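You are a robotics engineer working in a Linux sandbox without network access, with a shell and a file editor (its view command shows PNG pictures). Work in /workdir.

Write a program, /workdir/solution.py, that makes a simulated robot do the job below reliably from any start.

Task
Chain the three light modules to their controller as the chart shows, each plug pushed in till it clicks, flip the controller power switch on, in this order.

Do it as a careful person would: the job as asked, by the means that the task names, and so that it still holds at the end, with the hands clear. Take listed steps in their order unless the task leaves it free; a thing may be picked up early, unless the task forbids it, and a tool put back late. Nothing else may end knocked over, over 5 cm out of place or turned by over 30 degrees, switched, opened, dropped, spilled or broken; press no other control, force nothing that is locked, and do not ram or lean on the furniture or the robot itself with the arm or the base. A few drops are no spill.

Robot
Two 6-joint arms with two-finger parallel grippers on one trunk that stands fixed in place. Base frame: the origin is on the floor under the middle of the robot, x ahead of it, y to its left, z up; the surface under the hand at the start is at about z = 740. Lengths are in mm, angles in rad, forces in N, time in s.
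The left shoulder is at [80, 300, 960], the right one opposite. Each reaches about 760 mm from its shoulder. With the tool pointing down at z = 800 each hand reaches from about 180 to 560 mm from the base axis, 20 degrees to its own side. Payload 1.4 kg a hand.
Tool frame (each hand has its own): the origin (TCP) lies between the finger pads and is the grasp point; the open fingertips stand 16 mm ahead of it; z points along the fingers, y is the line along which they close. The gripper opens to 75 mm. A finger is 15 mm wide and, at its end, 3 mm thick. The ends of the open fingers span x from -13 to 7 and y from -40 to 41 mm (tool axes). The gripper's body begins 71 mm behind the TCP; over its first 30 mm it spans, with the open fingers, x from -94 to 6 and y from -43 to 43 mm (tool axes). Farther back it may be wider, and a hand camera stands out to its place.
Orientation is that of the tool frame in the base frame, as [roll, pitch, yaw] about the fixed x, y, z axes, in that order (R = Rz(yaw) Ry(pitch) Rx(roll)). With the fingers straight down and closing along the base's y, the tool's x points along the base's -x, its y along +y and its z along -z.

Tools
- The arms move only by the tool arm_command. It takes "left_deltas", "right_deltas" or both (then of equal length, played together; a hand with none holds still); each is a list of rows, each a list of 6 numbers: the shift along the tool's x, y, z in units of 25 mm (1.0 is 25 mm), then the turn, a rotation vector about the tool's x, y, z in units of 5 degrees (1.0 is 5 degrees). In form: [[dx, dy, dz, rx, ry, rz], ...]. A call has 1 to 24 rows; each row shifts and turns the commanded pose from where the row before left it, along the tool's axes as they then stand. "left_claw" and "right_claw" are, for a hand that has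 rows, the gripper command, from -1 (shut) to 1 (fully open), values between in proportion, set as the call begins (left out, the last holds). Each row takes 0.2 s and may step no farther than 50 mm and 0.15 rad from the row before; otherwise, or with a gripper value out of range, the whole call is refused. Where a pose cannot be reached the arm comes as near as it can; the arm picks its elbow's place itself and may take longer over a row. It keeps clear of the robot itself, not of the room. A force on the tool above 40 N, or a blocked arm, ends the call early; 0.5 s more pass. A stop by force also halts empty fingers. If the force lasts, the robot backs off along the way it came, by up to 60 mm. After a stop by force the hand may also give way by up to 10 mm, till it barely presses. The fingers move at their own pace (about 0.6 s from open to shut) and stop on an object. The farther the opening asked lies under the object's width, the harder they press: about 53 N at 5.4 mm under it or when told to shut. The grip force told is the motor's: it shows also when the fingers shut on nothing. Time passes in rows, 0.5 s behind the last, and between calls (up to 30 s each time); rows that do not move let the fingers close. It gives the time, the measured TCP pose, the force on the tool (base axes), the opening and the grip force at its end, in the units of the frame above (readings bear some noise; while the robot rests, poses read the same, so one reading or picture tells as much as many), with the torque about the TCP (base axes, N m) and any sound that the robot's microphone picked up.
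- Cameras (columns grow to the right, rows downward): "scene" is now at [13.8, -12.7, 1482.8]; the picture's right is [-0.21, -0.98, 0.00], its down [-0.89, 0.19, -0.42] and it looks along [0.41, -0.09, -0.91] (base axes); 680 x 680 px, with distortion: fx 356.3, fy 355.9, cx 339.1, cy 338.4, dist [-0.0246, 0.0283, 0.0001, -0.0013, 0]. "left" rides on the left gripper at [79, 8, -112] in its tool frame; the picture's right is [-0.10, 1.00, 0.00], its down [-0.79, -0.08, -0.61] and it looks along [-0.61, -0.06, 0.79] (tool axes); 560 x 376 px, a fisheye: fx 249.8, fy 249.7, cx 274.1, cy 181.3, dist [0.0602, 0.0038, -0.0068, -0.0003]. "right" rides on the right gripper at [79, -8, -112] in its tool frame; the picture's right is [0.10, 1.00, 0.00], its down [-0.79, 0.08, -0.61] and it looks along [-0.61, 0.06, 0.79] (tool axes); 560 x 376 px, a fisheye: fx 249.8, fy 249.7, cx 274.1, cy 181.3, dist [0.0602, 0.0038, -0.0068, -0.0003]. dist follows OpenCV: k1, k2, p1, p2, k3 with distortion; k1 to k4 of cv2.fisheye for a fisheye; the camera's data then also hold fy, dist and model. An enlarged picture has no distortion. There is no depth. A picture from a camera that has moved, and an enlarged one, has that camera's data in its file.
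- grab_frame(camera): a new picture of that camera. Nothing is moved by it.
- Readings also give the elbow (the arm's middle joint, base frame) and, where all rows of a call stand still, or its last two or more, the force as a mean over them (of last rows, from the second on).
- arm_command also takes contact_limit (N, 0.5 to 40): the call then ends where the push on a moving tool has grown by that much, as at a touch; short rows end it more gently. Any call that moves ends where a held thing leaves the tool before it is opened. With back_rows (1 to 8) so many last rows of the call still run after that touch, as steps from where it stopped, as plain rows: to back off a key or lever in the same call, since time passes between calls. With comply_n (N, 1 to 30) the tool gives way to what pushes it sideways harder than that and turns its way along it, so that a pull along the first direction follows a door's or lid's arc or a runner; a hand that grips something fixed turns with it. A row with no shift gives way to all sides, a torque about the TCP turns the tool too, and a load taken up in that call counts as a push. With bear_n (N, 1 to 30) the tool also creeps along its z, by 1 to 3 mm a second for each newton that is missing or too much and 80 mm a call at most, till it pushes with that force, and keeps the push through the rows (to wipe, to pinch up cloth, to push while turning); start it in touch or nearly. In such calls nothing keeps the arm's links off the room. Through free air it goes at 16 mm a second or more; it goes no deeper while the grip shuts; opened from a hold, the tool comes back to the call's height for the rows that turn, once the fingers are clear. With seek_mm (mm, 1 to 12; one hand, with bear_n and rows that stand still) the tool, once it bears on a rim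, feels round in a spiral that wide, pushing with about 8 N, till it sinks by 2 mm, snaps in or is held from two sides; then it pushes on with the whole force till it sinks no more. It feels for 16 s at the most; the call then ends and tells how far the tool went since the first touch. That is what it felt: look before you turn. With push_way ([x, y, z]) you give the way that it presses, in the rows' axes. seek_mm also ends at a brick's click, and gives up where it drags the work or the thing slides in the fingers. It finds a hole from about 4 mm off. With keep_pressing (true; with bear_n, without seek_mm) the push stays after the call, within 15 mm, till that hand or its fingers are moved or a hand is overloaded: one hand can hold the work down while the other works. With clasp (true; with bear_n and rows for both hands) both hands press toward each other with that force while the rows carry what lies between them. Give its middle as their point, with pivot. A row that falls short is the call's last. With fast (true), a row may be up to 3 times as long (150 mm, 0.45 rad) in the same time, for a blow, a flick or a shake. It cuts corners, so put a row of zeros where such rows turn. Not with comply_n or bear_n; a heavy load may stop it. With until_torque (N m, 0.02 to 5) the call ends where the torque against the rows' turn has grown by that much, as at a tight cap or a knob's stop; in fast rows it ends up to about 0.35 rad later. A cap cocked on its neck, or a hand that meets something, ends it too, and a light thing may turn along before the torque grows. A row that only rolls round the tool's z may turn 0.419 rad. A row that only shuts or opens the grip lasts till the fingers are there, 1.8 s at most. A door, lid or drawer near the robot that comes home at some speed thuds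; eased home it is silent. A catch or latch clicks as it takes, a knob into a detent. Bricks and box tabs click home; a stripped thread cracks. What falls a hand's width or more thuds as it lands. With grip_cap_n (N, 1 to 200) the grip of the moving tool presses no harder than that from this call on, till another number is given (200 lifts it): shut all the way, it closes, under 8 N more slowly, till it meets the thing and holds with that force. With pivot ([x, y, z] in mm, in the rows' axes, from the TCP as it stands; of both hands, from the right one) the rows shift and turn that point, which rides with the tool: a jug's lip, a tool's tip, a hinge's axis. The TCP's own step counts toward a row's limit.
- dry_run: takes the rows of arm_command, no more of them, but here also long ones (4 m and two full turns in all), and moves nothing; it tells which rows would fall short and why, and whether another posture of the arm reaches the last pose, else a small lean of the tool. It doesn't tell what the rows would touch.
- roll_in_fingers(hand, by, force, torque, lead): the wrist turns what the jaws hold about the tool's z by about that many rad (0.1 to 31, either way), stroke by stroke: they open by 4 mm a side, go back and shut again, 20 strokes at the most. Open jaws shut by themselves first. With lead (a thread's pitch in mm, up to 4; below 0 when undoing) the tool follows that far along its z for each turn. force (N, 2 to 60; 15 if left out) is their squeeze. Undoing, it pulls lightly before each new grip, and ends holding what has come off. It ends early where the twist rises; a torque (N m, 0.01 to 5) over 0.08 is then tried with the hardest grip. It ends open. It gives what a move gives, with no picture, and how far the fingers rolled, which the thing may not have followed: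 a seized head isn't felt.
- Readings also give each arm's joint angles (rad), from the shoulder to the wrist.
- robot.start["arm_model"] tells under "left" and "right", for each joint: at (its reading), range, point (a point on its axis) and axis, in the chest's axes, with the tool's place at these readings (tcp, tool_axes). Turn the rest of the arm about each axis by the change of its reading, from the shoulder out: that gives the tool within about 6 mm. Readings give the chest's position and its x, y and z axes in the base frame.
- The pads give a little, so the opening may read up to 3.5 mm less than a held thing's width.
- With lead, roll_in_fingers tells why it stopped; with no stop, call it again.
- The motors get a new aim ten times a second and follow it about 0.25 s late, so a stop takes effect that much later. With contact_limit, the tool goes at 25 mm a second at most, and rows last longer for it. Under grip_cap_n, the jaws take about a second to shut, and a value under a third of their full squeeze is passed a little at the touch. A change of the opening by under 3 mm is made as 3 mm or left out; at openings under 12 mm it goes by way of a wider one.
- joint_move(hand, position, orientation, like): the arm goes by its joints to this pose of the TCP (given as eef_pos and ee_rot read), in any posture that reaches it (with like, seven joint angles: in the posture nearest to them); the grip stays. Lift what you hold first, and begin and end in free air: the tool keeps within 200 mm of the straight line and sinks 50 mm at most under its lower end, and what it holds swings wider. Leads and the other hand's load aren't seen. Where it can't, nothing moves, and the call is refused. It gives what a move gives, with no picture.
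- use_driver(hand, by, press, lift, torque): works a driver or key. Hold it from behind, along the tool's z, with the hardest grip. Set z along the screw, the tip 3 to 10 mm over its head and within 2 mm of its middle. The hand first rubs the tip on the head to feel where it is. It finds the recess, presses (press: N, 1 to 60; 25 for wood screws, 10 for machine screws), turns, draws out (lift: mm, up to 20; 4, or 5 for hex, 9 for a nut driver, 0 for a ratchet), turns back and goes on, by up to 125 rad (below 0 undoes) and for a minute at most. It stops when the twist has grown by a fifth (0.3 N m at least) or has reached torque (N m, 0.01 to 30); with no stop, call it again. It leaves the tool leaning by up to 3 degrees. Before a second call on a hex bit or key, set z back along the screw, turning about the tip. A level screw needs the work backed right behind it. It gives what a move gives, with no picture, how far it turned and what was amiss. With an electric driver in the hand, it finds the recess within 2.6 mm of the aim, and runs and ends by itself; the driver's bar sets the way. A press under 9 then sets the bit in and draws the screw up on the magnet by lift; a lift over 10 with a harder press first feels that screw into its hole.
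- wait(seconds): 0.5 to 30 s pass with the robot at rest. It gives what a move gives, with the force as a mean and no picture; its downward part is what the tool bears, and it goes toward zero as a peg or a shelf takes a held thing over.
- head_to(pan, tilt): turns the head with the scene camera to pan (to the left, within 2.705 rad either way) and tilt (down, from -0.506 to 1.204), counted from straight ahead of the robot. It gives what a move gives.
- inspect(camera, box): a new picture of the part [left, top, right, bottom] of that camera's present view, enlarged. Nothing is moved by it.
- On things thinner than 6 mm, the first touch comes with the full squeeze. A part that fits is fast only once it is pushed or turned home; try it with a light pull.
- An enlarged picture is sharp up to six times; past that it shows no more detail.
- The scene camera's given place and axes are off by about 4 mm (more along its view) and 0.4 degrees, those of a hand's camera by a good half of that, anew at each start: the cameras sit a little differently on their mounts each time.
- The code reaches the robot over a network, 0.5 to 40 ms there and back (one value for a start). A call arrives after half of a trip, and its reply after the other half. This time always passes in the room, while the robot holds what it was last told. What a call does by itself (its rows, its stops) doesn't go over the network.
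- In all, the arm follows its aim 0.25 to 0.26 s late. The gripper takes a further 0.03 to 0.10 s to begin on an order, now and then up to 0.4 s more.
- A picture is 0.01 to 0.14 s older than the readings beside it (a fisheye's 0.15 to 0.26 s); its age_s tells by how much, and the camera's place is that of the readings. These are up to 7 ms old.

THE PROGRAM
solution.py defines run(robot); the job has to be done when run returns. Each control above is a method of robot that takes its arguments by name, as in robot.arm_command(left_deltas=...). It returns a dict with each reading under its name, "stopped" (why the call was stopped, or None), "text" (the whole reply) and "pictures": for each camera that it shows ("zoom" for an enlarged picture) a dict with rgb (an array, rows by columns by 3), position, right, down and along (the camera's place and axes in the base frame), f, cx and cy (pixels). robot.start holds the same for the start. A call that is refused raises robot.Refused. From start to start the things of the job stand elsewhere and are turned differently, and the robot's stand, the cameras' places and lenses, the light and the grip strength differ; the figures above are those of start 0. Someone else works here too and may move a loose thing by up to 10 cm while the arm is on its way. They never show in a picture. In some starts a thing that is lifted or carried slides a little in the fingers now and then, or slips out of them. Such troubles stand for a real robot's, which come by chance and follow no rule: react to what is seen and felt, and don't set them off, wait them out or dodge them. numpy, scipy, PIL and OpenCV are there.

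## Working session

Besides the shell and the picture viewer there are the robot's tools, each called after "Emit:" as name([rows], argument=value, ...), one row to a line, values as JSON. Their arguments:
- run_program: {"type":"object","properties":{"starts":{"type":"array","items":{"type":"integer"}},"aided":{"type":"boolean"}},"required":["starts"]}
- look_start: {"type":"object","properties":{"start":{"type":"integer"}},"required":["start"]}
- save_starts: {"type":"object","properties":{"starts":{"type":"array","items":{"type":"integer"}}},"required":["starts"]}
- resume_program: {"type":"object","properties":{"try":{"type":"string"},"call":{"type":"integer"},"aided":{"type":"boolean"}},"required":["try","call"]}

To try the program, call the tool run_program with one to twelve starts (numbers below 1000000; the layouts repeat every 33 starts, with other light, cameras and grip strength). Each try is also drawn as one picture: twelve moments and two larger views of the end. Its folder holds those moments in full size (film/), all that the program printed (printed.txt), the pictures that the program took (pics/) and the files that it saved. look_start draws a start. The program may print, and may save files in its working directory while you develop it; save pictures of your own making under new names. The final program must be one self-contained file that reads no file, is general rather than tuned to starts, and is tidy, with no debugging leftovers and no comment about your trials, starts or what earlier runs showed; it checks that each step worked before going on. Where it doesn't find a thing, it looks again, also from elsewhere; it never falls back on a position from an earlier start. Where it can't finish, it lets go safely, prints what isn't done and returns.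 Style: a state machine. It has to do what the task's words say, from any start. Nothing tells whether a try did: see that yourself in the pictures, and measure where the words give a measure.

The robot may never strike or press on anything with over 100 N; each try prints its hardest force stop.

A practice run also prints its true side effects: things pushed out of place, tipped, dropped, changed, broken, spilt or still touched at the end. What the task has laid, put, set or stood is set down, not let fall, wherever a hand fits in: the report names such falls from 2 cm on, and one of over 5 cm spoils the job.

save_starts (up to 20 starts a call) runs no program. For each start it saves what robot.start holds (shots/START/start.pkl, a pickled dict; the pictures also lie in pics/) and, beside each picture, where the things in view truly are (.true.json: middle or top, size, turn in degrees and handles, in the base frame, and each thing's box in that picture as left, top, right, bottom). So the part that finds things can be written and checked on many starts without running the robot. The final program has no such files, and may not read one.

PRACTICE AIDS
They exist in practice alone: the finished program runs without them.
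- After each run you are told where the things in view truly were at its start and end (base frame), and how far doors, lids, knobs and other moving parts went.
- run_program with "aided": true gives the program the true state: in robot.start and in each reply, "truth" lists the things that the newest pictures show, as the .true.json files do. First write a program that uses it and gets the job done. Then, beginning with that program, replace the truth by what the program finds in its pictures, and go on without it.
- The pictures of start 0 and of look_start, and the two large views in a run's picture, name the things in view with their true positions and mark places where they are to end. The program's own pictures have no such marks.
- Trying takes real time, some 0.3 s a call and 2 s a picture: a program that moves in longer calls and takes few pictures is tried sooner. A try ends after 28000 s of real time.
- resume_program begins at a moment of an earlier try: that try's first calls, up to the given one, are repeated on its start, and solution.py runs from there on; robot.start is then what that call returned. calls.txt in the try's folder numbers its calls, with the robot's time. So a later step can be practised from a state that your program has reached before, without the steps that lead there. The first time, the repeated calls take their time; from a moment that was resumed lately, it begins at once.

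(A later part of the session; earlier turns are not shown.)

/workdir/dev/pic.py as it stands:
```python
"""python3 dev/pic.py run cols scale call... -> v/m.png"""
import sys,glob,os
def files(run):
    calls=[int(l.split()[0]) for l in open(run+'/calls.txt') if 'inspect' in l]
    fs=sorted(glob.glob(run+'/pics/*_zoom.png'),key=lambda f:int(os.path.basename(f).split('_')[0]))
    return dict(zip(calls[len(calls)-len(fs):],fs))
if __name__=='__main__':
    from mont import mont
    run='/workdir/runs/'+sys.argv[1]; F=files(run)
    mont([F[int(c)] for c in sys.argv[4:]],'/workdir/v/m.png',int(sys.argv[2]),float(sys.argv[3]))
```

Emit:
run_program(starts=[427,428,429,430,431,432,433,434,435,436,437,438])

```text
start 427: the program ran to its end; ended at 548 s after 373 calls; force stops 2, the hardest at 40 N; side effects: none; picture: runs/066_start427/film.png
truly, at the start (base frame, mm): yellow patch lead middle [446.0, -207.0, 744.0]; yellow plug middle [379.0, -125.0, 748.0], turned 11.0 degrees; yellow plug middle [478.0, -105.0, 747.0], turned 10.0 degrees; blue patch lead middle [426.0, -216.0, 744.0]; blue plug middle [482.0, -307.0, 748.0], turned -176.0 degrees; blue plug middle [382.0, -312.0, 747.0], turned -176.0 degrees; red patch lead middle [463.0, 145.0, 743.0]; red plug middle [421.0, 243.0, 747.0], turned -5.0 degrees; red plug middle [521.0, 234.0, 747.0], turned -5.0 degrees; controller power switch middle [605.0, 170.0, 819.0], turned to -7.0 degrees (shut -7.0, open 7.0)
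truly, at the end (base frame, mm): yellow patch lead middle [451.0, 52.0, 761.0]; yellow plug middle [542.0, 110.0, 775.0], turned -90.0 degrees; yellow plug middle [542.0, -5.0, 776.0], turned -90.0 degrees; blue patch lead middle [451.0, -151.0, 761.0]; blue plug middle [542.0, -95.0, 776.0], turned -90.0 degrees; blue plug middle [542.0, -205.0, 775.0], turned -90.0 degrees; red patch lead middle [450.0, -350.0, 763.0]; red plug middle [542.0, -295.0, 776.0], turned -90.0 degrees; red plug middle [542.0, -405.0, 776.0], turned -90.0 degrees; controller power switch middle [605.0, 170.0, 819.0], turned to 7.0 degrees (shut -7.0, open 7.0)
truly, parts that move: controller power switch turns from -7 (shut) to 7 (open) degrees: -7 at the start, -7 to 7 on the way, 7 at the end

start 428: the program ran to its end; ended at 521 s after 362 calls; force stops 0; side effects: none; picture: runs/066_start428/film.png
truly, at the start (base frame, mm): yellow patch lead middle [458.0, -182.0, 743.0]; yellow plug middle [414.0, -85.0, 747.0], turned -4.0 degrees; yellow plug middle [514.0, -92.0, 747.0], turned -4.0 degrees; blue patch lead middle [427.0, -267.0, 745.0]; blue plug middle [504.0, -340.0, 747.0], turned -162.0 degrees; blue plug middle [409.0, -371.0, 747.0], turned -161.0 degrees; red patch lead middle [480.0, 153.0, 743.0]; red plug middle [408.0, 230.0, 747.0], turned 15.0 degrees; red plug middle [504.0, 256.0, 747.0], turned 15.0 degrees; controller power switch middle [605.0, 170.0, 819.0], turned to -7.0 degrees (shut -7.0, open 7.0)
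truly, at the end (base frame, mm): yellow patch lead middle [451.0, 52.0, 761.0]; yellow plug middle [542.0, 110.0, 775.0], turned -90.0 degrees; yellow plug middle [542.0, -5.0, 776.0], turned -90.0 degrees; blue patch lead middle [451.0, -150.0, 761.0]; blue plug middle [542.0, -95.0, 776.0], turned -90.0 degrees; blue plug middle [542.0, -205.0, 776.0], turned -90.0 degrees; red patch lead middle [451.0, -349.0, 761.0]; red plug middle [542.0, -295.0, 776.0], turned -91.0 degrees; red plug middle [542.0, -405.0, 776.0], turned -90.0 degrees; controller power switch middle [605.0, 170.0, 819.0], turned to 7.0 degrees (shut -7.0, open 7.0)
truly, parts that move: controller power switch turns from -7 (shut) to 7 (open) degrees: -7 at the start, -7 to 7 on the way, 7 at the end

start 429: the program ran to its end; ended at 455 s after 346 calls; force stops 0; side effects: none; picture: runs/066_start429/film.png
truly, at the start (base frame, mm): yellow patch lead middle [371.0, -136.0, 743.0]; yellow plug middle [326.0, -40.0, 747.0], turned -3.0 degrees; yellow plug middle [426.0, -45.0, 747.0], turned -3.0 degrees; blue patch lead middle [409.0, -346.0, 743.0]; blue plug middle [426.0, -451.0, 747.0], turned 161.0 degrees; blue plug middle [331.0, -418.0, 747.0], turned 161.0 degrees; red patch lead middle [336.0, 43.0, 743.0]; red plug middle [335.0, 149.0, 747.0], turned -27.0 degrees; red plug middle [423.0, 103.0, 747.0], turned -27.0 degrees; controller power switch middle [555.0, 220.0, 819.0], turned to -7.0 degrees (shut -7.0, open 7.0); wiring chart middle [758.0, -177.0, 873.0], turned -87.0 degrees
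truly, at the end (base frame, mm): yellow patch lead middle [401.0, 103.0, 760.0]; yellow plug middle [492.0, 160.0, 776.0], turned -90.0 degrees; yellow plug middle [492.0, 45.0, 776.0], turned -90.0 degrees; blue patch lead middle [400.0, -100.0, 761.0]; blue plug middle [492.0, -45.0, 776.0], turned -90.0 degrees; blue plug middle [492.0, -155.0, 776.0], turned -90.0 degrees; red patch lead middle [400.0, -300.0, 760.0]; red plug middle [492.0, -245.0, 776.0], turned -90.0 degrees; red plug middle [492.0, -355.0, 776.0], turned -90.0 degrees; controller power switch middle [555.0, 220.0, 819.0], turned to 7.0 degrees (shut -7.0, open 7.0)
truly, parts that move: controller power switch turns from -7 (shut) to 7 (open) degrees: -7 at the start, -7 to 7 on the way, 7 at the end

start 430: the program ran to its end; ended at 495 s after 353 calls; force stops 1, the hardest at 40 N; side effects: none; picture: runs/066_start430/film.png
truly, at the start (base frame, mm): yellow patch lead middle [432.0, 27.0, 743.0]; yellow plug middle [371.0, 114.0, 747.0], turned 7.0 degrees; yellow plug middle [470.0, 126.0, 747.0], turned 7.0 degrees; blue patch lead middle [350.0, -194.0, 743.0]; blue plug middle [439.0, -253.0, 747.0], turned -152.0 degrees; blue plug middle [351.0, -300.0, 747.0], turned -152.0 degrees; red patch lead middle [340.0, 209.0, 743.0]; red plug middle [327.0, 314.0, 747.0], turned -21.0 degrees; red plug middle [421.0, 278.0, 747.0], turned -21.0 degrees; controller power switch middle [555.0, 320.0, 819.0], turned to -7.0 degrees (shut -7.0, open 7.0); wiring chart middle [782.0, -86.0, 873.0], turned -83.0 degrees
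truly, at the end (base frame, mm): yellow patch lead middle [400.0, 203.0, 761.0]; yellow plug middle [491.0, 260.0, 776.0], turned -90.0 degrees; yellow plug middle [492.0, 145.0, 776.0], turned -90.0 degrees; blue patch lead middle [401.0, 0.0, 760.0]; blue plug middle [492.0, 55.0, 776.0], turned -90.0 degrees; blue plug middle [492.0, -55.0, 776.0], turned -90.0 degrees; red patch lead middle [400.0, -200.0, 760.0]; red plug middle [492.0, -145.0, 776.0], turned -90.0 degrees; red plug middle [492.0, -255.0, 776.0], turned -90.0 degrees; controller power switch middle [555.0, 320.0, 819.0], turned to 7.0 degrees (shut -7.0, open 7.0)
truly, parts that move: controller power switch turns from -7 (shut) to 7 (open) degrees: -7 at the start, -7 to 7 on the way, 7 at the end

start 431: the program ran to its end; ended at 516 s after 367 calls; force stops 1, the hardest at 40 N; side effects: none; picture: runs/066_start431/film.png
truly, at the start (base frame, mm): yellow patch lead middle [373.0, -218.0, 743.0]; yellow plug middle [346.0, -113.0, 747.0], turned -13.0 degrees; yellow plug middle [445.0, -140.0, 747.0], turned -14.0 degrees; blue patch lead middle [404.0, -253.0, 746.0]; blue plug middle [454.0, -352.0, 747.0], turned 179.0 degrees; blue plug middle [336.0, -339.0, 747.0], turned 170.0 degrees; red patch lead middle [394.0, 57.0, 743.0]; red plug middle [339.0, 148.0, 747.0], turned 3.0 degrees; red plug middle [439.0, 153.0, 747.0], turned 3.0 degrees; controller power switch middle [555.0, 170.0, 819.0], turned to -7.0 degrees (shut -7.0, open 7.0); wiring chart middle [788.0, -101.0, 873.0], turned -95.0 degrees
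truly, at the end (base frame, mm): yellow patch lead middle [401.0, 52.0, 761.0]; yellow plug middle [492.0, 110.0, 776.0], turned -90.0 degrees; yellow plug middle [492.0, -5.0, 776.0], turned -90.0 degrees; blue patch lead middle [401.0, -150.0, 760.0]; blue plug middle [492.0, -95.0, 776.0], turned -90.0 degrees; blue plug middle [492.0, -205.0, 776.0], turned -90.0 degrees; red patch lead middle [400.0, -350.0, 760.0]; red plug middle [492.0, -295.0, 776.0], turned -90.0 degrees; red plug middle [492.0, -405.0, 775.0], turned -90.0 degrees; controller power switch middle [555.0, 170.0, 819.0], turned to 7.0 degrees (shut -7.0, open 7.0)
truly, parts that move: controller power switch turns from -7 (shut) to 7 (open) degrees: -7 at the start, -7 to 7 on the way, 7 at the end

start 432: the program ran to its end; ended at 478 s after 355 calls; force stops 1, the hardest at 40 N; side effects: none; picture: runs/066_start432/film.png
truly, at the start (base frame, mm): yellow patch lead middle [453.0, -75.0, 743.0]; yellow plug middle [368.0, -12.0, 747.0], turned 25.0 degrees; yellow plug middle [459.0, 31.0, 747.0], turned 25.0 degrees; blue patch lead middle [390.0, -267.0, 743.0]; blue plug middle [469.0, -338.0, 747.0], turned -160.0 degrees; blue plug middle [375.0, -372.0, 747.0], turned -160.0 degrees; red patch lead middle [413.0, 97.0, 743.0]; red plug middle [344.0, 177.0, 747.0], turned 13.0 degrees; red plug middle [441.0, 199.0, 747.0], turned 13.0 degrees; controller power switch middle [555.0, 220.0, 819.0], turned to -7.0 degrees (shut -7.0, open 7.0)
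truly, at the end (base frame, mm): yellow patch lead middle [401.0, 102.0, 760.0]; yellow plug middle [491.0, 160.0, 775.0], turned -90.0 degrees; yellow plug middle [492.0, 45.0, 776.0], turned -90.0 degrees; blue patch lead middle [401.0, -100.0, 760.0]; blue plug middle [492.0, -45.0, 776.0], turned -90.0 degrees; blue plug middle [492.0, -155.0, 775.0], turned -90.0 degrees; red patch lead middle [400.0, -300.0, 760.0]; red plug middle [492.0, -245.0, 776.0], turned -90.0 degrees; red plug middle [491.0, -355.0, 776.0], turned -90.0 degrees; controller power switch middle [555.0, 220.0, 819.0], turned to 7.0 degrees (shut -7.0, open 7.0)
truly, parts that move: controller power switch turns from -7 (shut) to 7 (open) degrees: -7 at the start, -7 to 7 on the way, 7 at the end

start 433: the program ran to its end; ended at 584 s after 418 calls; force stops 2, the hardest at 40 N; side effects: none; picture: runs/066_start433/film.png
truly, at the start (base frame, mm): yellow patch lead middle [413.0, -222.0, 743.0]; yellow plug middle [340.0, -145.0, 747.0], turned 14.0 degrees; yellow plug middle [437.0, -119.0, 747.0], turned 16.0 degrees; blue patch lead middle [450.0, -324.0, 743.0]; blue plug middle [468.0, -428.0, 747.0], turned 162.0 degrees; blue plug middle [373.0, -398.0, 747.0], turned 162.0 degrees; red patch lead middle [430.0, 52.0, 743.0]; red plug middle [333.0, 96.0, 747.0], turned 37.0 degrees; red plug middle [413.0, 157.0, 747.0], turned 37.0 degrees; controller power switch middle [555.0, 120.0, 819.0], turned to -7.0 degrees (shut -7.0, open 7.0); wiring chart middle [818.0, -250.0, 873.0], turned -77.0 degrees
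truly, at the end (base frame, mm): yellow patch lead middle [401.0, 2.0, 760.0]; yellow plug middle [491.0, 60.0, 776.0], turned -90.0 degrees; yellow plug middle [492.0, -55.0, 776.0], turned -90.0 degrees; blue patch lead middle [400.0, -200.0, 760.0]; blue plug middle [492.0, -145.0, 776.0], turned -90.0 degrees; blue plug middle [492.0, -255.0, 775.0], turned -90.0 degrees; red patch lead middle [400.0, -399.0, 759.0]; red plug middle [492.0, -345.0, 776.0], turned -90.0 degrees; red plug middle [492.0, -455.0, 775.0], turned -90.0 degrees; controller power switch middle [555.0, 120.0, 819.0], turned to 7.0 degrees (shut -7.0, open 7.0)
truly, parts that move: controller power switch turns from -7 (shut) to 7 (open) degrees: -7 at the start, -7 to 7 on the way, 7 at the end

start 434: the program ran to its end; ended at 522 s after 374 calls; force stops 0; side effects: none; picture: runs/066_start434/film.png
truly, at the start (base frame, mm): yellow patch lead middle [447.0, -164.0, 743.0]; yellow plug middle [358.0, -106.0, 747.0], turned 29.0 degrees; yellow plug middle [446.0, -57.0, 747.0], turned 29.0 degrees; blue patch lead middle [367.0, -391.0, 743.0]; blue plug middle [441.0, -467.0, 747.0], turned -164.0 degrees; blue plug middle [344.0, -494.0, 747.0], turned -164.0 degrees; red patch lead middle [373.0, 160.0, 743.0]; red plug middle [313.0, 247.0, 747.0], turned 6.0 degrees; red plug middle [413.0, 258.0, 747.0], turned 6.0 degrees; controller power switch middle [555.0, 170.0, 819.0], turned to -7.0 degrees (shut -7.0, open 7.0); wiring chart middle [776.0, -155.0, 873.0], turned -82.0 degrees
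truly, at the end (base frame, mm): yellow patch lead middle [401.0, 52.0, 760.0]; yellow plug middle [492.0, 110.0, 776.0], turned -90.0 degrees; yellow plug middle [492.0, -5.0, 776.0], turned -90.0 degrees; blue patch lead middle [401.0, -150.0, 760.0]; blue plug middle [492.0, -95.0, 776.0], turned -90.0 degrees; blue plug middle [492.0, -205.0, 776.0], turned -90.0 degrees; red patch lead middle [400.0, -351.0, 761.0]; red plug middle [492.0, -295.0, 775.0], turned -90.0 degrees; red plug middle [492.0, -405.0, 776.0], turned -90.0 degrees; controller power switch middle [555.0, 170.0, 819.0], turned to 7.0 degrees (shut -7.0, open 7.0)
truly, parts that move: controller power switch turns from -7 (shut) to 7 (open) degrees: -7 at the start, -7 to 7 on the way, 7 at the end

start 435: the program ran to its end; ended at 753 s after 515 calls; force stops 3, the hardest at 42 N; side effects: none; picture: runs/066_start435/film.png
truly, at the start (base frame, mm): yellow patch lead middle [397.0, -29.0, 745.0]; yellow plug middle [361.0, 70.0, 747.0], turned -10.0 degrees; yellow plug middle [461.0, 57.0, 747.0], turned -9.0 degrees; blue patch lead middle [401.0, -131.0, 743.0]; blue plug middle [432.0, -231.0, 747.0], turned 169.0 degrees; blue plug middle [333.0, -215.0, 747.0], turned 167.0 degrees; red patch lead middle [423.0, 189.0, 743.0]; red plug middle [330.0, 240.0, 747.0], turned 33.0 degrees; red plug middle [413.0, 295.0, 747.0], turned 33.0 degrees; controller power switch middle [555.0, 270.0, 819.0], turned to -7.0 degrees (shut -7.0, open 7.0)
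truly, at the end (base frame, mm): yellow patch lead middle [401.0, 152.0, 760.0]; yellow plug middle [492.0, 210.0, 776.0], turned -90.0 degrees; yellow plug middle [492.0, 95.0, 776.0], turned -90.0 degrees; blue patch lead middle [401.0, -50.0, 761.0]; blue plug middle [492.0, 5.0, 776.0], turned -90.0 degrees; blue plug middle [492.0, -105.0, 776.0], turned -90.0 degrees; red patch lead middle [401.0, -251.0, 761.0]; red plug middle [492.0, -195.0, 776.0], turned -90.0 degrees; red plug middle [492.0, -305.0, 776.0], turned -90.0 degrees; controller power switch middle [555.0, 270.0, 819.0], turned to 7.0 degrees (shut -7.0, open 7.0)
truly, parts that move: controller power switch turns from -7 (shut) to 7 (open) degrees: -7 at the start, -7 to 7 on the way, 7 at the end
push: the plug does not click
pick: the fingers did not close on the plug's sides

start 436: the program ran to its end; ended at 517 s after 364 calls; force stops 0; side effects: none; picture: runs/066_start436/film.png
truly, at the start (base frame, mm): yellow patch lead middle [359.0, -55.0, 743.0]; yellow plug middle [329.0, 47.0, 747.0], turned -12.0 degrees; yellow plug middle [427.0, 26.0, 747.0], turned -12.0 degrees; blue patch lead middle [419.0, -300.0, 743.0]; blue plug middle [414.0, -406.0, 747.0], turned 150.0 degrees; blue plug middle [328.0, -355.0, 747.0], turned 150.0 degrees; red patch lead middle [449.0, 139.0, 743.0]; red plug middle [367.0, 207.0, 747.0], turned 23.0 degrees; red plug middle [460.0, 245.0, 747.0], turned 23.0 degrees; controller power switch middle [555.0, 220.0, 819.0], turned to -7.0 degrees (shut -7.0, open 7.0); wiring chart middle [786.0, -180.0, 873.0], turned -100.0 degrees
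truly, at the end (base frame, mm): yellow patch lead middle [401.0, 103.0, 760.0]; yellow plug middle [492.0, 160.0, 776.0], turned -90.0 degrees; yellow plug middle [492.0, 45.0, 775.0], turned -90.0 degrees; blue patch lead middle [401.0, -100.0, 760.0]; blue plug middle [492.0, -45.0, 776.0], turned -90.0 degrees; blue plug middle [492.0, -155.0, 776.0], turned -90.0 degrees; red patch lead middle [401.0, -300.0, 760.0]; red plug middle [492.0, -245.0, 776.0], turned -90.0 degrees; red plug middle [492.0, -355.0, 776.0], turned -90.0 degrees; controller power switch middle [555.0, 220.0, 819.0], turned to 7.0 degrees (shut -7.0, open 7.0)
truly, parts that move: controller power switch turns from -7 (shut) to 7 (open) degrees: -7 at the start, -7 to 7 on the way, 7 at the end

start 437: the program ran to its end; ended at 542 s after 376 calls; force stops 0; side effects: none; picture: runs/066_start437/film.png
truly, at the start (base frame, mm): yellow patch lead middle [447.0, -150.0, 743.0]; yellow plug middle [382.0, -66.0, 747.0], turned 10.0 degrees; yellow plug middle [480.0, -49.0, 747.0], turned 10.0 degrees; blue patch lead middle [413.0, -362.0, 743.0]; blue plug middle [484.0, -441.0, 747.0], turned -166.0 degrees; blue plug middle [387.0, -465.0, 747.0], turned -166.0 degrees; red patch lead middle [492.0, 109.0, 743.0]; red plug middle [420.0, 186.0, 747.0], turned 15.0 degrees; red plug middle [516.0, 213.0, 747.0], turned 15.0 degrees; controller power switch middle [605.0, 170.0, 819.0], turned to -7.0 degrees (shut -7.0, open 7.0)
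truly, at the end (base frame, mm): yellow patch lead middle [451.0, 52.0, 760.0]; yellow plug middle [542.0, 110.0, 776.0], turned -90.0 degrees; yellow plug middle [542.0, -5.0, 776.0], turned -90.0 degrees; blue patch lead middle [451.0, -150.0, 760.0]; blue plug middle [542.0, -95.0, 776.0], turned -90.0 degrees; blue plug middle [542.0, -205.0, 776.0], turned -90.0 degrees; red patch lead middle [451.0, -350.0, 761.0]; red plug middle [542.0, -295.0, 776.0], turned -90.0 degrees; red plug middle [542.0, -405.0, 776.0], turned -90.0 degrees; controller power switch middle [605.0, 170.0, 819.0], turned to 7.0 degrees (shut -7.0, open 7.0)
truly, parts that move: controller power switch turns from -7 (shut) to 7 (open) degrees: -7 at the start, -7 to 7 on the way, 7 at the end

start 438: the program ran to its end; ended at 528 s after 398 calls; force stops 0; side effects: none; picture: runs/066_start438/film.png
truly, at the start (base frame, mm): yellow patch lead middle [380.0, -85.0, 743.0]; yellow plug middle [318.0, 2.0, 747.0], turned 8.0 degrees; yellow plug middle [417.0, 15.0, 747.0], turned 8.0 degrees; blue patch lead middle [458.0, -218.0, 743.0]; blue plug middle [464.0, -327.0, 747.0], turned 152.0 degrees; blue plug middle [376.0, -280.0, 747.0], turned 152.0 degrees; red patch lead middle [419.0, 76.0, 743.0]; red plug middle [376.0, 155.0, 747.0], turned 8.0 degrees; red plug middle [475.0, 170.0, 747.0], turned 8.0 degrees; controller power switch middle [555.0, 220.0, 819.0], turned to -7.0 degrees (shut -7.0, open 7.0)
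truly, at the end (base frame, mm): yellow patch lead middle [401.0, 102.0, 760.0]; yellow plug middle [492.0, 160.0, 776.0], turned -91.0 degrees; yellow plug middle [492.0, 45.0, 776.0], turned -90.0 degrees; blue patch lead middle [401.0, -105.0, 761.0]; blue plug middle [492.0, -45.0, 776.0], turned -90.0 degrees; blue plug middle [492.0, -155.0, 775.0], turned -90.0 degrees; red patch lead middle [408.0, -282.0, 762.0]; red plug middle [492.0, -245.0, 775.0], turned -90.0 degrees; red plug middle [492.0, -355.0, 775.0], turned -90.0 degrees; controller power switch middle [555.0, 220.0, 819.0], turned to 7.0 degrees (shut -7.0, open 7.0)
truly, parts that move: controller power switch turns from -7 (shut) to 7 (open) degrees: -7 at the start, -7 to 7 on the way, 7 at the end
```

Emit:
run_program(starts=[439,440,441,442,443,444,445,446,447,448,449,450])

```text
start 439: the program ran to its end; ended at 483 s after 349 calls; force stops 1, the hardest at 40 N; side effects: none; picture: runs/067_start439/film.png
truly, at the start (base frame, mm): yellow patch lead middle [384.0, 15.0, 743.0]; yellow plug middle [324.0, 103.0, 747.0], turned 6.0 degrees; yellow plug middle [424.0, 114.0, 747.0], turned 6.0 degrees; blue patch lead middle [425.0, -273.0, 743.0]; blue plug middle [448.0, -377.0, 747.0], turned 165.0 degrees; blue plug middle [352.0, -350.0, 747.0], turned 165.0 degrees; red patch lead middle [413.0, 127.0, 743.0]; red plug middle [366.0, 222.0, 747.0], turned -2.0 degrees; red plug middle [466.0, 219.0, 747.0], turned -1.0 degrees; controller power switch middle [555.0, 220.0, 819.0], turned to -7.0 degrees (shut -7.0, open 7.0)
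truly, at the end (base frame, mm): yellow patch lead middle [401.0, 102.0, 760.0]; yellow plug middle [492.0, 160.0, 775.0], turned -90.0 degrees; yellow plug middle [492.0, 45.0, 776.0], turned -90.0 degrees; blue patch lead middle [401.0, -100.0, 761.0]; blue plug middle [492.0, -45.0, 776.0], turned -90.0 degrees; blue plug middle [492.0, -155.0, 776.0], turned -90.0 degrees; red patch lead middle [401.0, -300.0, 760.0]; red plug middle [492.0, -245.0, 775.0], turned -90.0 degrees; red plug middle [492.0, -355.0, 776.0], turned -90.0 degrees; controller power switch middle [555.0, 220.0, 819.0], turned to 7.0 degrees (shut -7.0, open 7.0)
truly, parts that move: controller power switch turns from -7 (shut) to 7 (open) degrees: -7 at the start, -7 to 7 on the way, 7 at the end

start 440: the program ran to its end; ended at 454 s after 337 calls; force stops 0; side effects: none; picture: runs/067_start440/film.png
truly, at the start (base frame, mm): yellow patch lead middle [370.0, -114.0, 743.0]; yellow plug middle [333.0, -15.0, 747.0], turned -7.0 degrees; yellow plug middle [432.0, -27.0, 747.0], turned -7.0 degrees; blue patch lead middle [437.0, -258.0, 743.0]; blue plug middle [448.0, -364.0, 747.0], turned 158.0 degrees; blue plug middle [355.0, -325.0, 747.0], turned 158.0 degrees; red patch lead middle [381.0, 39.0, 743.0]; red plug middle [323.0, 132.0, 747.0], turned -1.0 degrees; red plug middle [423.0, 131.0, 747.0], turned -1.0 degrees; controller power switch middle [555.0, 170.0, 819.0], turned to -7.0 degrees (shut -7.0, open 7.0)
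truly, at the end (base frame, mm): yellow patch lead middle [401.0, 52.0, 760.0]; yellow plug middle [492.0, 110.0, 775.0], turned -90.0 degrees; yellow plug middle [492.0, -5.0, 776.0], turned -90.0 degrees; blue patch lead middle [401.0, -150.0, 761.0]; blue plug middle [492.0, -95.0, 776.0], turned -90.0 degrees; blue plug middle [492.0, -205.0, 776.0], turned -90.0 degrees; red patch lead middle [401.0, -358.0, 760.0]; red plug middle [492.0, -295.0, 776.0], turned -90.0 degrees; red plug middle [492.0, -405.0, 776.0], turned -90.0 degrees; controller power switch middle [555.0, 170.0, 819.0], turned to 7.0 degrees (shut -7.0, open 7.0)
truly, parts that move: controller power switch turns from -7 (shut) to 7 (open) degrees: -7 at the start, -7 to 7 on the way, 7 at the end

start 441: the program ran to its end; ended at 456 s after 347 calls; force stops 2, the hardest at 40 N; side effects: none; picture: runs/067_start441/film.png
truly, at the start (base frame, mm): yellow patch lead middle [378.0, -107.0, 743.0]; yellow plug middle [321.0, -17.0, 747.0], turned 3.0 degrees; yellow plug middle [421.0, -10.0, 747.0], turned 7.0 degrees; blue patch lead middle [343.0, -212.0, 743.0]; blue plug middle [419.0, -287.0, 747.0], turned -165.0 degrees; blue plug middle [323.0, -315.0, 747.0], turned -161.0 degrees; red patch lead middle [372.0, 60.0, 743.0]; red plug middle [353.0, 165.0, 747.0], turned -17.0 degrees; red plug middle [448.0, 135.0, 747.0], turned -17.0 degrees; controller power switch middle [555.0, 220.0, 819.0], turned to -7.0 degrees (shut -7.0, open 7.0); wiring chart middle [767.0, -166.0, 873.0], turned -80.0 degrees
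truly, at the end (base frame, mm): yellow patch lead middle [401.0, 103.0, 760.0]; yellow plug middle [492.0, 160.0, 776.0], turned -90.0 degrees; yellow plug middle [492.0, 45.0, 776.0], turned -90.0 degrees; blue patch lead middle [401.0, -100.0, 761.0]; blue plug middle [492.0, -45.0, 776.0], turned -90.0 degrees; blue plug middle [492.0, -155.0, 776.0], turned -90.0 degrees; red patch lead middle [401.0, -300.0, 760.0]; red plug middle [492.0, -245.0, 776.0], turned -90.0 degrees; red plug middle [492.0, -355.0, 776.0], turned -90.0 degrees; controller power switch middle [555.0, 220.0, 819.0], turned to 7.0 degrees (shut -7.0, open 7.0)
truly, parts that move: controller power switch turns from -7 (shut) to 7 (open) degrees: -7 at the start, -7 to 7 on the way, 7 at the end

start 442: the program ran to its end; ended at 494 s after 361 calls; force stops 0; side effects: none; picture: runs/067_start442/film.png
truly, at the start (base frame, mm): yellow patch lead middle [329.0, -143.0, 744.0]; yellow plug middle [353.0, -39.0, 747.0], turned -36.0 degrees; yellow plug middle [403.0, -87.0, 747.0], turned -21.0 degrees; blue patch lead middle [358.0, -229.0, 744.0]; blue plug middle [417.0, -321.0, 747.0], turned -175.0 degrees; blue plug middle [315.0, -322.0, 747.0], turned -173.0 degrees; red patch lead middle [413.0, 2.0, 749.0]; red plug middle [364.0, 47.0, 747.0], turned 16.0 degrees; red plug middle [460.0, 74.0, 747.0], turned 16.0 degrees; controller power switch middle [555.0, 170.0, 819.0], turned to -7.0 degrees (shut -7.0, open 7.0)
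truly, at the end (base frame, mm): yellow patch lead middle [401.0, 52.0, 761.0]; yellow plug middle [492.0, 110.0, 776.0], turned -89.0 degrees; yellow plug middle [492.0, -5.0, 776.0], turned -90.0 degrees; blue patch lead middle [401.0, -150.0, 760.0]; blue plug middle [492.0, -95.0, 776.0], turned -90.0 degrees; blue plug middle [492.0, -205.0, 776.0], turned -90.0 degrees; red patch lead middle [436.0, -333.0, 775.0]; red plug middle [492.0, -295.0, 776.0], turned -90.0 degrees; red plug middle [492.0, -405.0, 776.0], turned -90.0 degrees; controller power switch middle [555.0, 170.0, 819.0], turned to 7.0 degrees (shut -7.0, open 7.0)
truly, parts that move: controller power switch turns from -7 (shut) to 7 (open) degrees: -7 at the start, -7 to 7 on the way, 7 at the end

start 443: the program ran to its end; ended at 499 s after 364 calls; force stops 2, the hardest at 40 N; side effects: none; picture: runs/067_start443/film.png
truly, at the start (base frame, mm): yellow patch lead middle [399.0, -64.0, 743.0]; yellow plug middle [352.0, 31.0, 747.0], turned -2.0 degrees; yellow plug middle [452.0, 28.0, 747.0], turned -2.0 degrees; blue patch lead middle [438.0, -347.0, 743.0]; blue plug middle [474.0, -447.0, 747.0], turned 172.0 degrees; blue plug middle [375.0, -433.0, 747.0], turned 172.0 degrees; red patch lead middle [413.0, 216.0, 743.0]; red plug middle [337.0, 290.0, 747.0], turned 18.0 degrees; red plug middle [432.0, 321.0, 747.0], turned 18.0 degrees; controller power switch middle [555.0, 220.0, 819.0], turned to -7.0 degrees (shut -7.0, open 7.0)
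truly, at the end (base frame, mm): yellow patch lead middle [401.0, 102.0, 760.0]; yellow plug middle [492.0, 160.0, 775.0], turned -90.0 degrees; yellow plug middle [492.0, 45.0, 776.0], turned -90.0 degrees; blue patch lead middle [401.0, -99.0, 760.0]; blue plug middle [492.0, -45.0, 776.0], turned -90.0 degrees; blue plug middle [492.0, -155.0, 776.0], turned -90.0 degrees; red patch lead middle [400.0, -300.0, 760.0]; red plug middle [492.0, -245.0, 775.0], turned -90.0 degrees; red plug middle [492.0, -355.0, 776.0], turned -90.0 degrees; controller power switch middle [555.0, 220.0, 819.0], turned to 7.0 degrees (shut -7.0, open 7.0)
truly, parts that move: controller power switch turns from -7 (shut) to 7 (open) degrees: -7 at the start, -7 to 7 on the way, 7 at the end
pick: the plug is not seen in the fingers

start 444: the program ran to its end; ended at 503 s after 373 calls; force stops 0; side effects: none; picture: runs/067_start444/film.png
truly, at the start (base frame, mm): yellow patch lead middle [369.0, -181.0, 744.0]; yellow plug middle [337.0, -80.0, 747.0], turned -10.0 degrees; yellow plug middle [436.0, -98.0, 747.0], turned -11.0 degrees; blue patch lead middle [392.0, -266.0, 744.0]; blue plug middle [427.0, -366.0, 747.0], turned 172.0 degrees; blue plug middle [328.0, -352.0, 747.0], turned 171.0 degrees; red patch lead middle [441.0, 15.0, 743.0]; red plug middle [379.0, 101.0, 747.0], turned 8.0 degrees; red plug middle [478.0, 115.0, 747.0], turned 8.0 degrees; controller power switch middle [555.0, 170.0, 819.0], turned to -7.0 degrees (shut -7.0, open 7.0); wiring chart middle [811.0, -122.0, 873.0], turned -88.0 degrees
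truly, at the end (base frame, mm): yellow patch lead middle [401.0, 53.0, 761.0]; yellow plug middle [492.0, 110.0, 776.0], turned -90.0 degrees; yellow plug middle [492.0, -5.0, 776.0], turned -90.0 degrees; blue patch lead middle [401.0, -151.0, 760.0]; blue plug middle [492.0, -95.0, 776.0], turned -90.0 degrees; blue plug middle [492.0, -205.0, 776.0], turned -90.0 degrees; red patch lead middle [400.0, -350.0, 761.0]; red plug middle [492.0, -295.0, 776.0], turned -90.0 degrees; red plug middle [492.0, -405.0, 775.0], turned -90.0 degrees; controller power switch middle [555.0, 170.0, 819.0], turned to 7.0 degrees (shut -7.0, open 7.0)
truly, parts that move: controller power switch turns from -7 (shut) to 7 (open) degrees: -7 at the start, -7 to 7 on the way, 7 at the end

start 445: the program ran to its end; ended at 540 s after 389 calls; force stops 0; side effects: none; picture: runs/067_start445/film.png
truly, at the start (base frame, mm): yellow patch lead middle [429.0, -130.0, 743.0]; yellow plug middle [380.0, -35.0, 747.0], turned 0.0 degrees; yellow plug middle [480.0, -36.0, 747.0], turned -1.0 degrees; blue patch lead middle [392.0, -130.0, 743.0]; blue plug middle [462.0, -210.0, 747.0], turned -167.0 degrees; blue plug middle [365.0, -233.0, 747.0], turned -167.0 degrees; red patch lead middle [442.0, 81.0, 743.0]; red plug middle [349.0, 131.0, 747.0], turned 34.0 degrees; red plug middle [432.0, 187.0, 747.0], turned 34.0 degrees; controller power switch middle [555.0, 270.0, 819.0], turned to -7.0 degrees (shut -7.0, open 7.0)
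truly, at the end (base frame, mm): yellow patch lead middle [401.0, 152.0, 760.0]; yellow plug middle [492.0, 210.0, 775.0], turned -90.0 degrees; yellow plug middle [492.0, 95.0, 776.0], turned -90.0 degrees; blue patch lead middle [400.0, -50.0, 761.0]; blue plug middle [492.0, 5.0, 776.0], turned -90.0 degrees; blue plug middle [492.0, -105.0, 776.0], turned -90.0 degrees; red patch lead middle [400.0, -251.0, 761.0]; red plug middle [492.0, -195.0, 776.0], turned -89.0 degrees; red plug middle [491.0, -305.0, 775.0], turned -90.0 degrees; controller power switch middle [555.0, 270.0, 819.0], turned to 7.0 degrees (shut -7.0, open 7.0)
truly, parts that move: controller power switch turns from -7 (shut) to 7 (open) degrees: -7 at the start, -7 to 7 on the way, 7 at the end

start 446: the program ran to its end; ended at 510 s after 368 calls; force stops 0; side effects: none; picture: runs/067_start446/film.png
truly, at the start (base frame, mm): yellow patch lead middle [396.0, -158.0, 745.0]; yellow plug middle [356.0, -61.0, 747.0], turned -8.0 degrees; yellow plug middle [458.0, -69.0, 747.0], turned -6.0 degrees; blue patch lead middle [383.0, -196.0, 745.0]; blue plug middle [454.0, -273.0, 747.0], turned -164.0 degrees; blue plug middle [369.0, -298.0, 747.0], turned -159.0 degrees; red patch lead middle [367.0, 29.0, 743.0]; red plug middle [324.0, 126.0, 747.0], turned -5.0 degrees; red plug middle [424.0, 118.0, 747.0], turned -5.0 degrees; controller power switch middle [555.0, 220.0, 819.0], turned to -7.0 degrees (shut -7.0, open 7.0); wiring chart middle [817.0, -146.0, 873.0], turned -92.0 degrees
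truly, at the end (base frame, mm): yellow patch lead middle [401.0, 102.0, 761.0]; yellow plug middle [492.0, 160.0, 776.0], turned -90.0 degrees; yellow plug middle [492.0, 45.0, 776.0], turned -90.0 degrees; blue patch lead middle [401.0, -101.0, 762.0]; blue plug middle [492.0, -45.0, 776.0], turned -90.0 degrees; blue plug middle [492.0, -155.0, 776.0], turned -90.0 degrees; red patch lead middle [401.0, -300.0, 762.0]; red plug middle [492.0, -245.0, 776.0], turned -90.0 degrees; red plug middle [492.0, -355.0, 776.0], turned -90.0 degrees; controller power switch middle [555.0, 220.0, 819.0], turned to 7.0 degrees (shut -7.0, open 7.0)
truly, parts that move: controller power switch turns from -7 (shut) to 7 (open) degrees: -7 at the start, -7 to 7 on the way, 7 at the end

start 447: the program ran to its end; ended at 460 s after 342 calls; force stops 0; side effects: none; picture: runs/067_start447/film.png
truly, at the start (base frame, mm): yellow patch lead middle [392.0, -152.0, 743.0]; yellow plug middle [359.0, -51.0, 747.0], turned -10.0 degrees; yellow plug middle [457.0, -69.0, 747.0], turned -10.0 degrees; blue patch lead middle [381.0, -272.0, 743.0]; blue plug middle [429.0, -367.0, 747.0], turned 179.0 degrees; blue plug middle [329.0, -365.0, 747.0], turned 179.0 degrees; red patch lead middle [411.0, 55.0, 743.0]; red plug middle [337.0, 131.0, 747.0], turned 16.0 degrees; red plug middle [433.0, 159.0, 747.0], turned 16.0 degrees; controller power switch middle [555.0, 220.0, 819.0], turned to -7.0 degrees (shut -7.0, open 7.0); wiring chart middle [800.0, -191.0, 873.0], turned -93.0 degrees
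truly, at the end (base frame, mm): yellow patch lead middle [401.0, 102.0, 761.0]; yellow plug middle [492.0, 160.0, 776.0], turned -90.0 degrees; yellow plug middle [492.0, 45.0, 776.0], turned -90.0 degrees; blue patch lead middle [401.0, -100.0, 760.0]; blue plug middle [492.0, -45.0, 776.0], turned -90.0 degrees; blue plug middle [492.0, -155.0, 776.0], turned -90.0 degrees; red patch lead middle [401.0, -300.0, 760.0]; red plug middle [492.0, -245.0, 776.0], turned -90.0 degrees; red plug middle [492.0, -355.0, 775.0], turned -90.0 degrees; controller power switch middle [555.0, 220.0, 819.0], turned to 7.0 degrees (shut -7.0, open 7.0)
truly, parts that move: controller power switch turns from -7 (shut) to 7 (open) degrees: -7 at the start, -7 to 7 on the way, 7 at the end

start 448: the program ran to its end; ended at 482 s after 362 calls; force stops 0; side effects: none; picture: runs/067_start448/film.png
truly, at the start (base frame, mm): yellow patch lead middle [400.0, -184.0, 743.0]; yellow plug middle [372.0, -81.0, 747.0], turned -13.0 degrees; yellow plug middle [470.0, -104.0, 747.0], turned -13.0 degrees; blue patch lead middle [444.0, -332.0, 743.0]; blue plug middle [465.0, -436.0, 747.0], turned 163.0 degrees; blue plug middle [369.0, -407.0, 747.0], turned 163.0 degrees; red patch lead middle [352.0, 158.0, 743.0]; red plug middle [342.0, 263.0, 747.0], turned -22.0 degrees; red plug middle [434.0, 225.0, 747.0], turned -22.0 degrees; controller power switch middle [555.0, 220.0, 819.0], turned to -7.0 degrees (shut -7.0, open 7.0); wiring chart middle [804.0, -148.0, 873.0], turned -75.0 degrees
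truly, at the end (base frame, mm): yellow patch lead middle [401.0, 102.0, 760.0]; yellow plug middle [492.0, 160.0, 775.0], turned -90.0 degrees; yellow plug middle [492.0, 45.0, 776.0], turned -90.0 degrees; blue patch lead middle [401.0, -100.0, 761.0]; blue plug middle [492.0, -45.0, 776.0], turned -90.0 degrees; blue plug middle [492.0, -155.0, 776.0], turned -90.0 degrees; red patch lead middle [400.0, -299.0, 760.0]; red plug middle [492.0, -245.0, 776.0], turned -90.0 degrees; red plug middle [491.0, -355.0, 775.0], turned -90.0 degrees; controller power switch middle [555.0, 220.0, 819.0], turned to 7.0 degrees (shut -7.0, open 7.0)
truly, parts that move: controller power switch turns from -7 (shut) to 7 (open) degrees: -7 at the start, -7 to 7 on the way, 7 at the end

start 449: the program ran to its end; ended at 476 s after 343 calls; force stops 0; side effects: none; picture: runs/067_start449/film.png
truly, at the start (base frame, mm): yellow patch lead middle [348.0, -70.0, 743.0]; yellow plug middle [312.0, 30.0, 747.0], turned -8.0 degrees; yellow plug middle [411.0, 15.0, 747.0], turned -8.0 degrees; blue patch lead middle [328.0, -255.0, 743.0]; blue plug middle [412.0, -319.0, 747.0], turned -156.0 degrees; blue plug middle [321.0, -360.0, 747.0], turned -156.0 degrees; red patch lead middle [401.0, 156.0, 743.0]; red plug middle [328.0, 233.0, 747.0], turned 15.0 degrees; red plug middle [425.0, 259.0, 747.0], turned 15.0 degrees; controller power switch middle [555.0, 220.0, 819.0], turned to -7.0 degrees (shut -7.0, open 7.0)
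truly, at the end (base frame, mm): yellow patch lead middle [400.0, 103.0, 760.0]; yellow plug middle [492.0, 160.0, 776.0], turned -90.0 degrees; yellow plug middle [491.0, 45.0, 776.0], turned -90.0 degrees; blue patch lead middle [401.0, -100.0, 760.0]; blue plug middle [492.0, -45.0, 776.0], turned -90.0 degrees; blue plug middle [492.0, -155.0, 775.0], turned -90.0 degrees; red patch lead middle [400.0, -299.0, 760.0]; red plug middle [492.0, -245.0, 776.0], turned -90.0 degrees; red plug middle [491.0, -355.0, 775.0], turned -90.0 degrees; controller power switch middle [555.0, 220.0, 819.0], turned to 7.0 degrees (shut -7.0, open 7.0)
truly, parts that move: controller power switch turns from -7 (shut) to 7 (open) degrees: -7 at the start, -7 to 7 on the way, 7 at the end

start 450: the program ran to its end; ended at 630 s after 430 calls; force stops 0; side effects: none; picture: runs/067_start450/film.png
truly, at the start (base frame, mm): yellow patch lead middle [476.0, -207.0, 745.0]; yellow plug middle [447.0, -114.0, 748.0], turned -14.0 degrees; yellow plug middle [527.0, -114.0, 747.0], turned -2.0 degrees; blue patch lead middle [392.0, -251.0, 744.0]; blue plug middle [445.0, -328.0, 748.0], turned -180.0 degrees; blue plug middle [379.0, -355.0, 747.0], turned -158.0 degrees; red patch lead middle [445.0, 0.0, 743.0]; red plug middle [417.0, 103.0, 747.0], turned -13.0 degrees; red plug middle [515.0, 80.0, 747.0], turned -13.0 degrees; controller power switch middle [605.0, 170.0, 819.0], turned to -7.0 degrees (shut -7.0, open 7.0)
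truly, at the end (base frame, mm): yellow patch lead middle [451.0, 52.0, 761.0]; yellow plug middle [542.0, 110.0, 776.0], turned -90.0 degrees; yellow plug middle [542.0, -5.0, 776.0], turned -90.0 degrees; blue patch lead middle [451.0, -150.0, 761.0]; blue plug middle [542.0, -95.0, 776.0], turned -90.0 degrees; blue plug middle [542.0, -205.0, 776.0], turned -90.0 degrees; red patch lead middle [451.0, -350.0, 761.0]; red plug middle [542.0, -295.0, 776.0], turned -90.0 degrees; red plug middle [542.0, -405.0, 776.0], turned -90.0 degrees; controller power switch middle [605.0, 170.0, 819.0], turned to 7.0 degrees (shut -7.0, open 7.0)
truly, parts that move: controller power switch turns from -7 (shut) to 7 (open) degrees: -7 at the start, -7 to 7 on the way, 7 at the end
pick: the plug does not lie latch up
```

```bash
cd /workdir; python3 - <<'E'
import subprocess
for run in ('067_start443','066_start435'):
    L=[l.split() for l in open(f'/workdir/runs/{run}/calls.txt')]
    H=[int(l[0]) for l in L if 'head_to' in l[-1]]
    for h in H[1:]:
        print(run,h,' '.join(l[0]+l[-1][0]+'@'+l[1] for l in L[h-18:h+10]))
L=[l.split() for l in open(f'/workdir/runs/067_start443/calls.txt')]
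h=[int(l[0]) for l in L if 'head_to' in l[-1]][1]
I=[l[0] for l in L[:h] if 'inspect' in l[-1]][-4:]+[str(h+2),str(h+3),str(h+4)]
subprocess.run(['python3','dev/pic.py','067_start443','4','0.55']+I)
E
```

```text
067_start443 211 194i@276.6 195i@276.6 196a@281.2 197a@283.1 198i@283.1 199a@285.5 200i@285.6 201a@287.8 202i@287.8 203a@288.6 204a@290.0 205a@292.3 206i@292.3 207a@294.6 208a@295.9 209a@297.9 210a@302.0 211h@303.2 212g@303.2 213i@303.3 214i@303.4 215i@303.4 216i@303.7 217i@303.7 218i@303.8 219a@308.6 220a@310.5 221i@310.5
066_start435 454 437i@654.7 438a@656.7 439i@656.7 440i@656.9 441a@658.4 442i@658.5 443i@658.6 444a@662.0 445i@662.0 446i@662.1 447a@664.6 448a@665.3 449i@665.4 450i@665.5 451a@666.9 452a@668.8 453a@674.0 454h@675.2 455g@675.2 456i@675.3 457i@675.3 458i@675.4 459i@675.7 460i@675.8 461i@675.8 462a@681.3 463a@683.2 464i@683.2
066_start435 477 460i@675.8 461i@675.8 462a@681.3 463a@683.2 464i@683.2 465a@685.7 466i@685.7 467a@688.5 468i@688.5 469a@690.7 470i@690.8 471a@692.1 472i@692.2 473a@693.6 474a@694.9 475a@696.9 476a@702.0 477h@703.5 478g@703.5 479i@703.5 480i@703.6 481i@703.6 482i@704.0 483i@704.0 484i@704.1 485a@709.5 486a@711.5 487i@711.5
```

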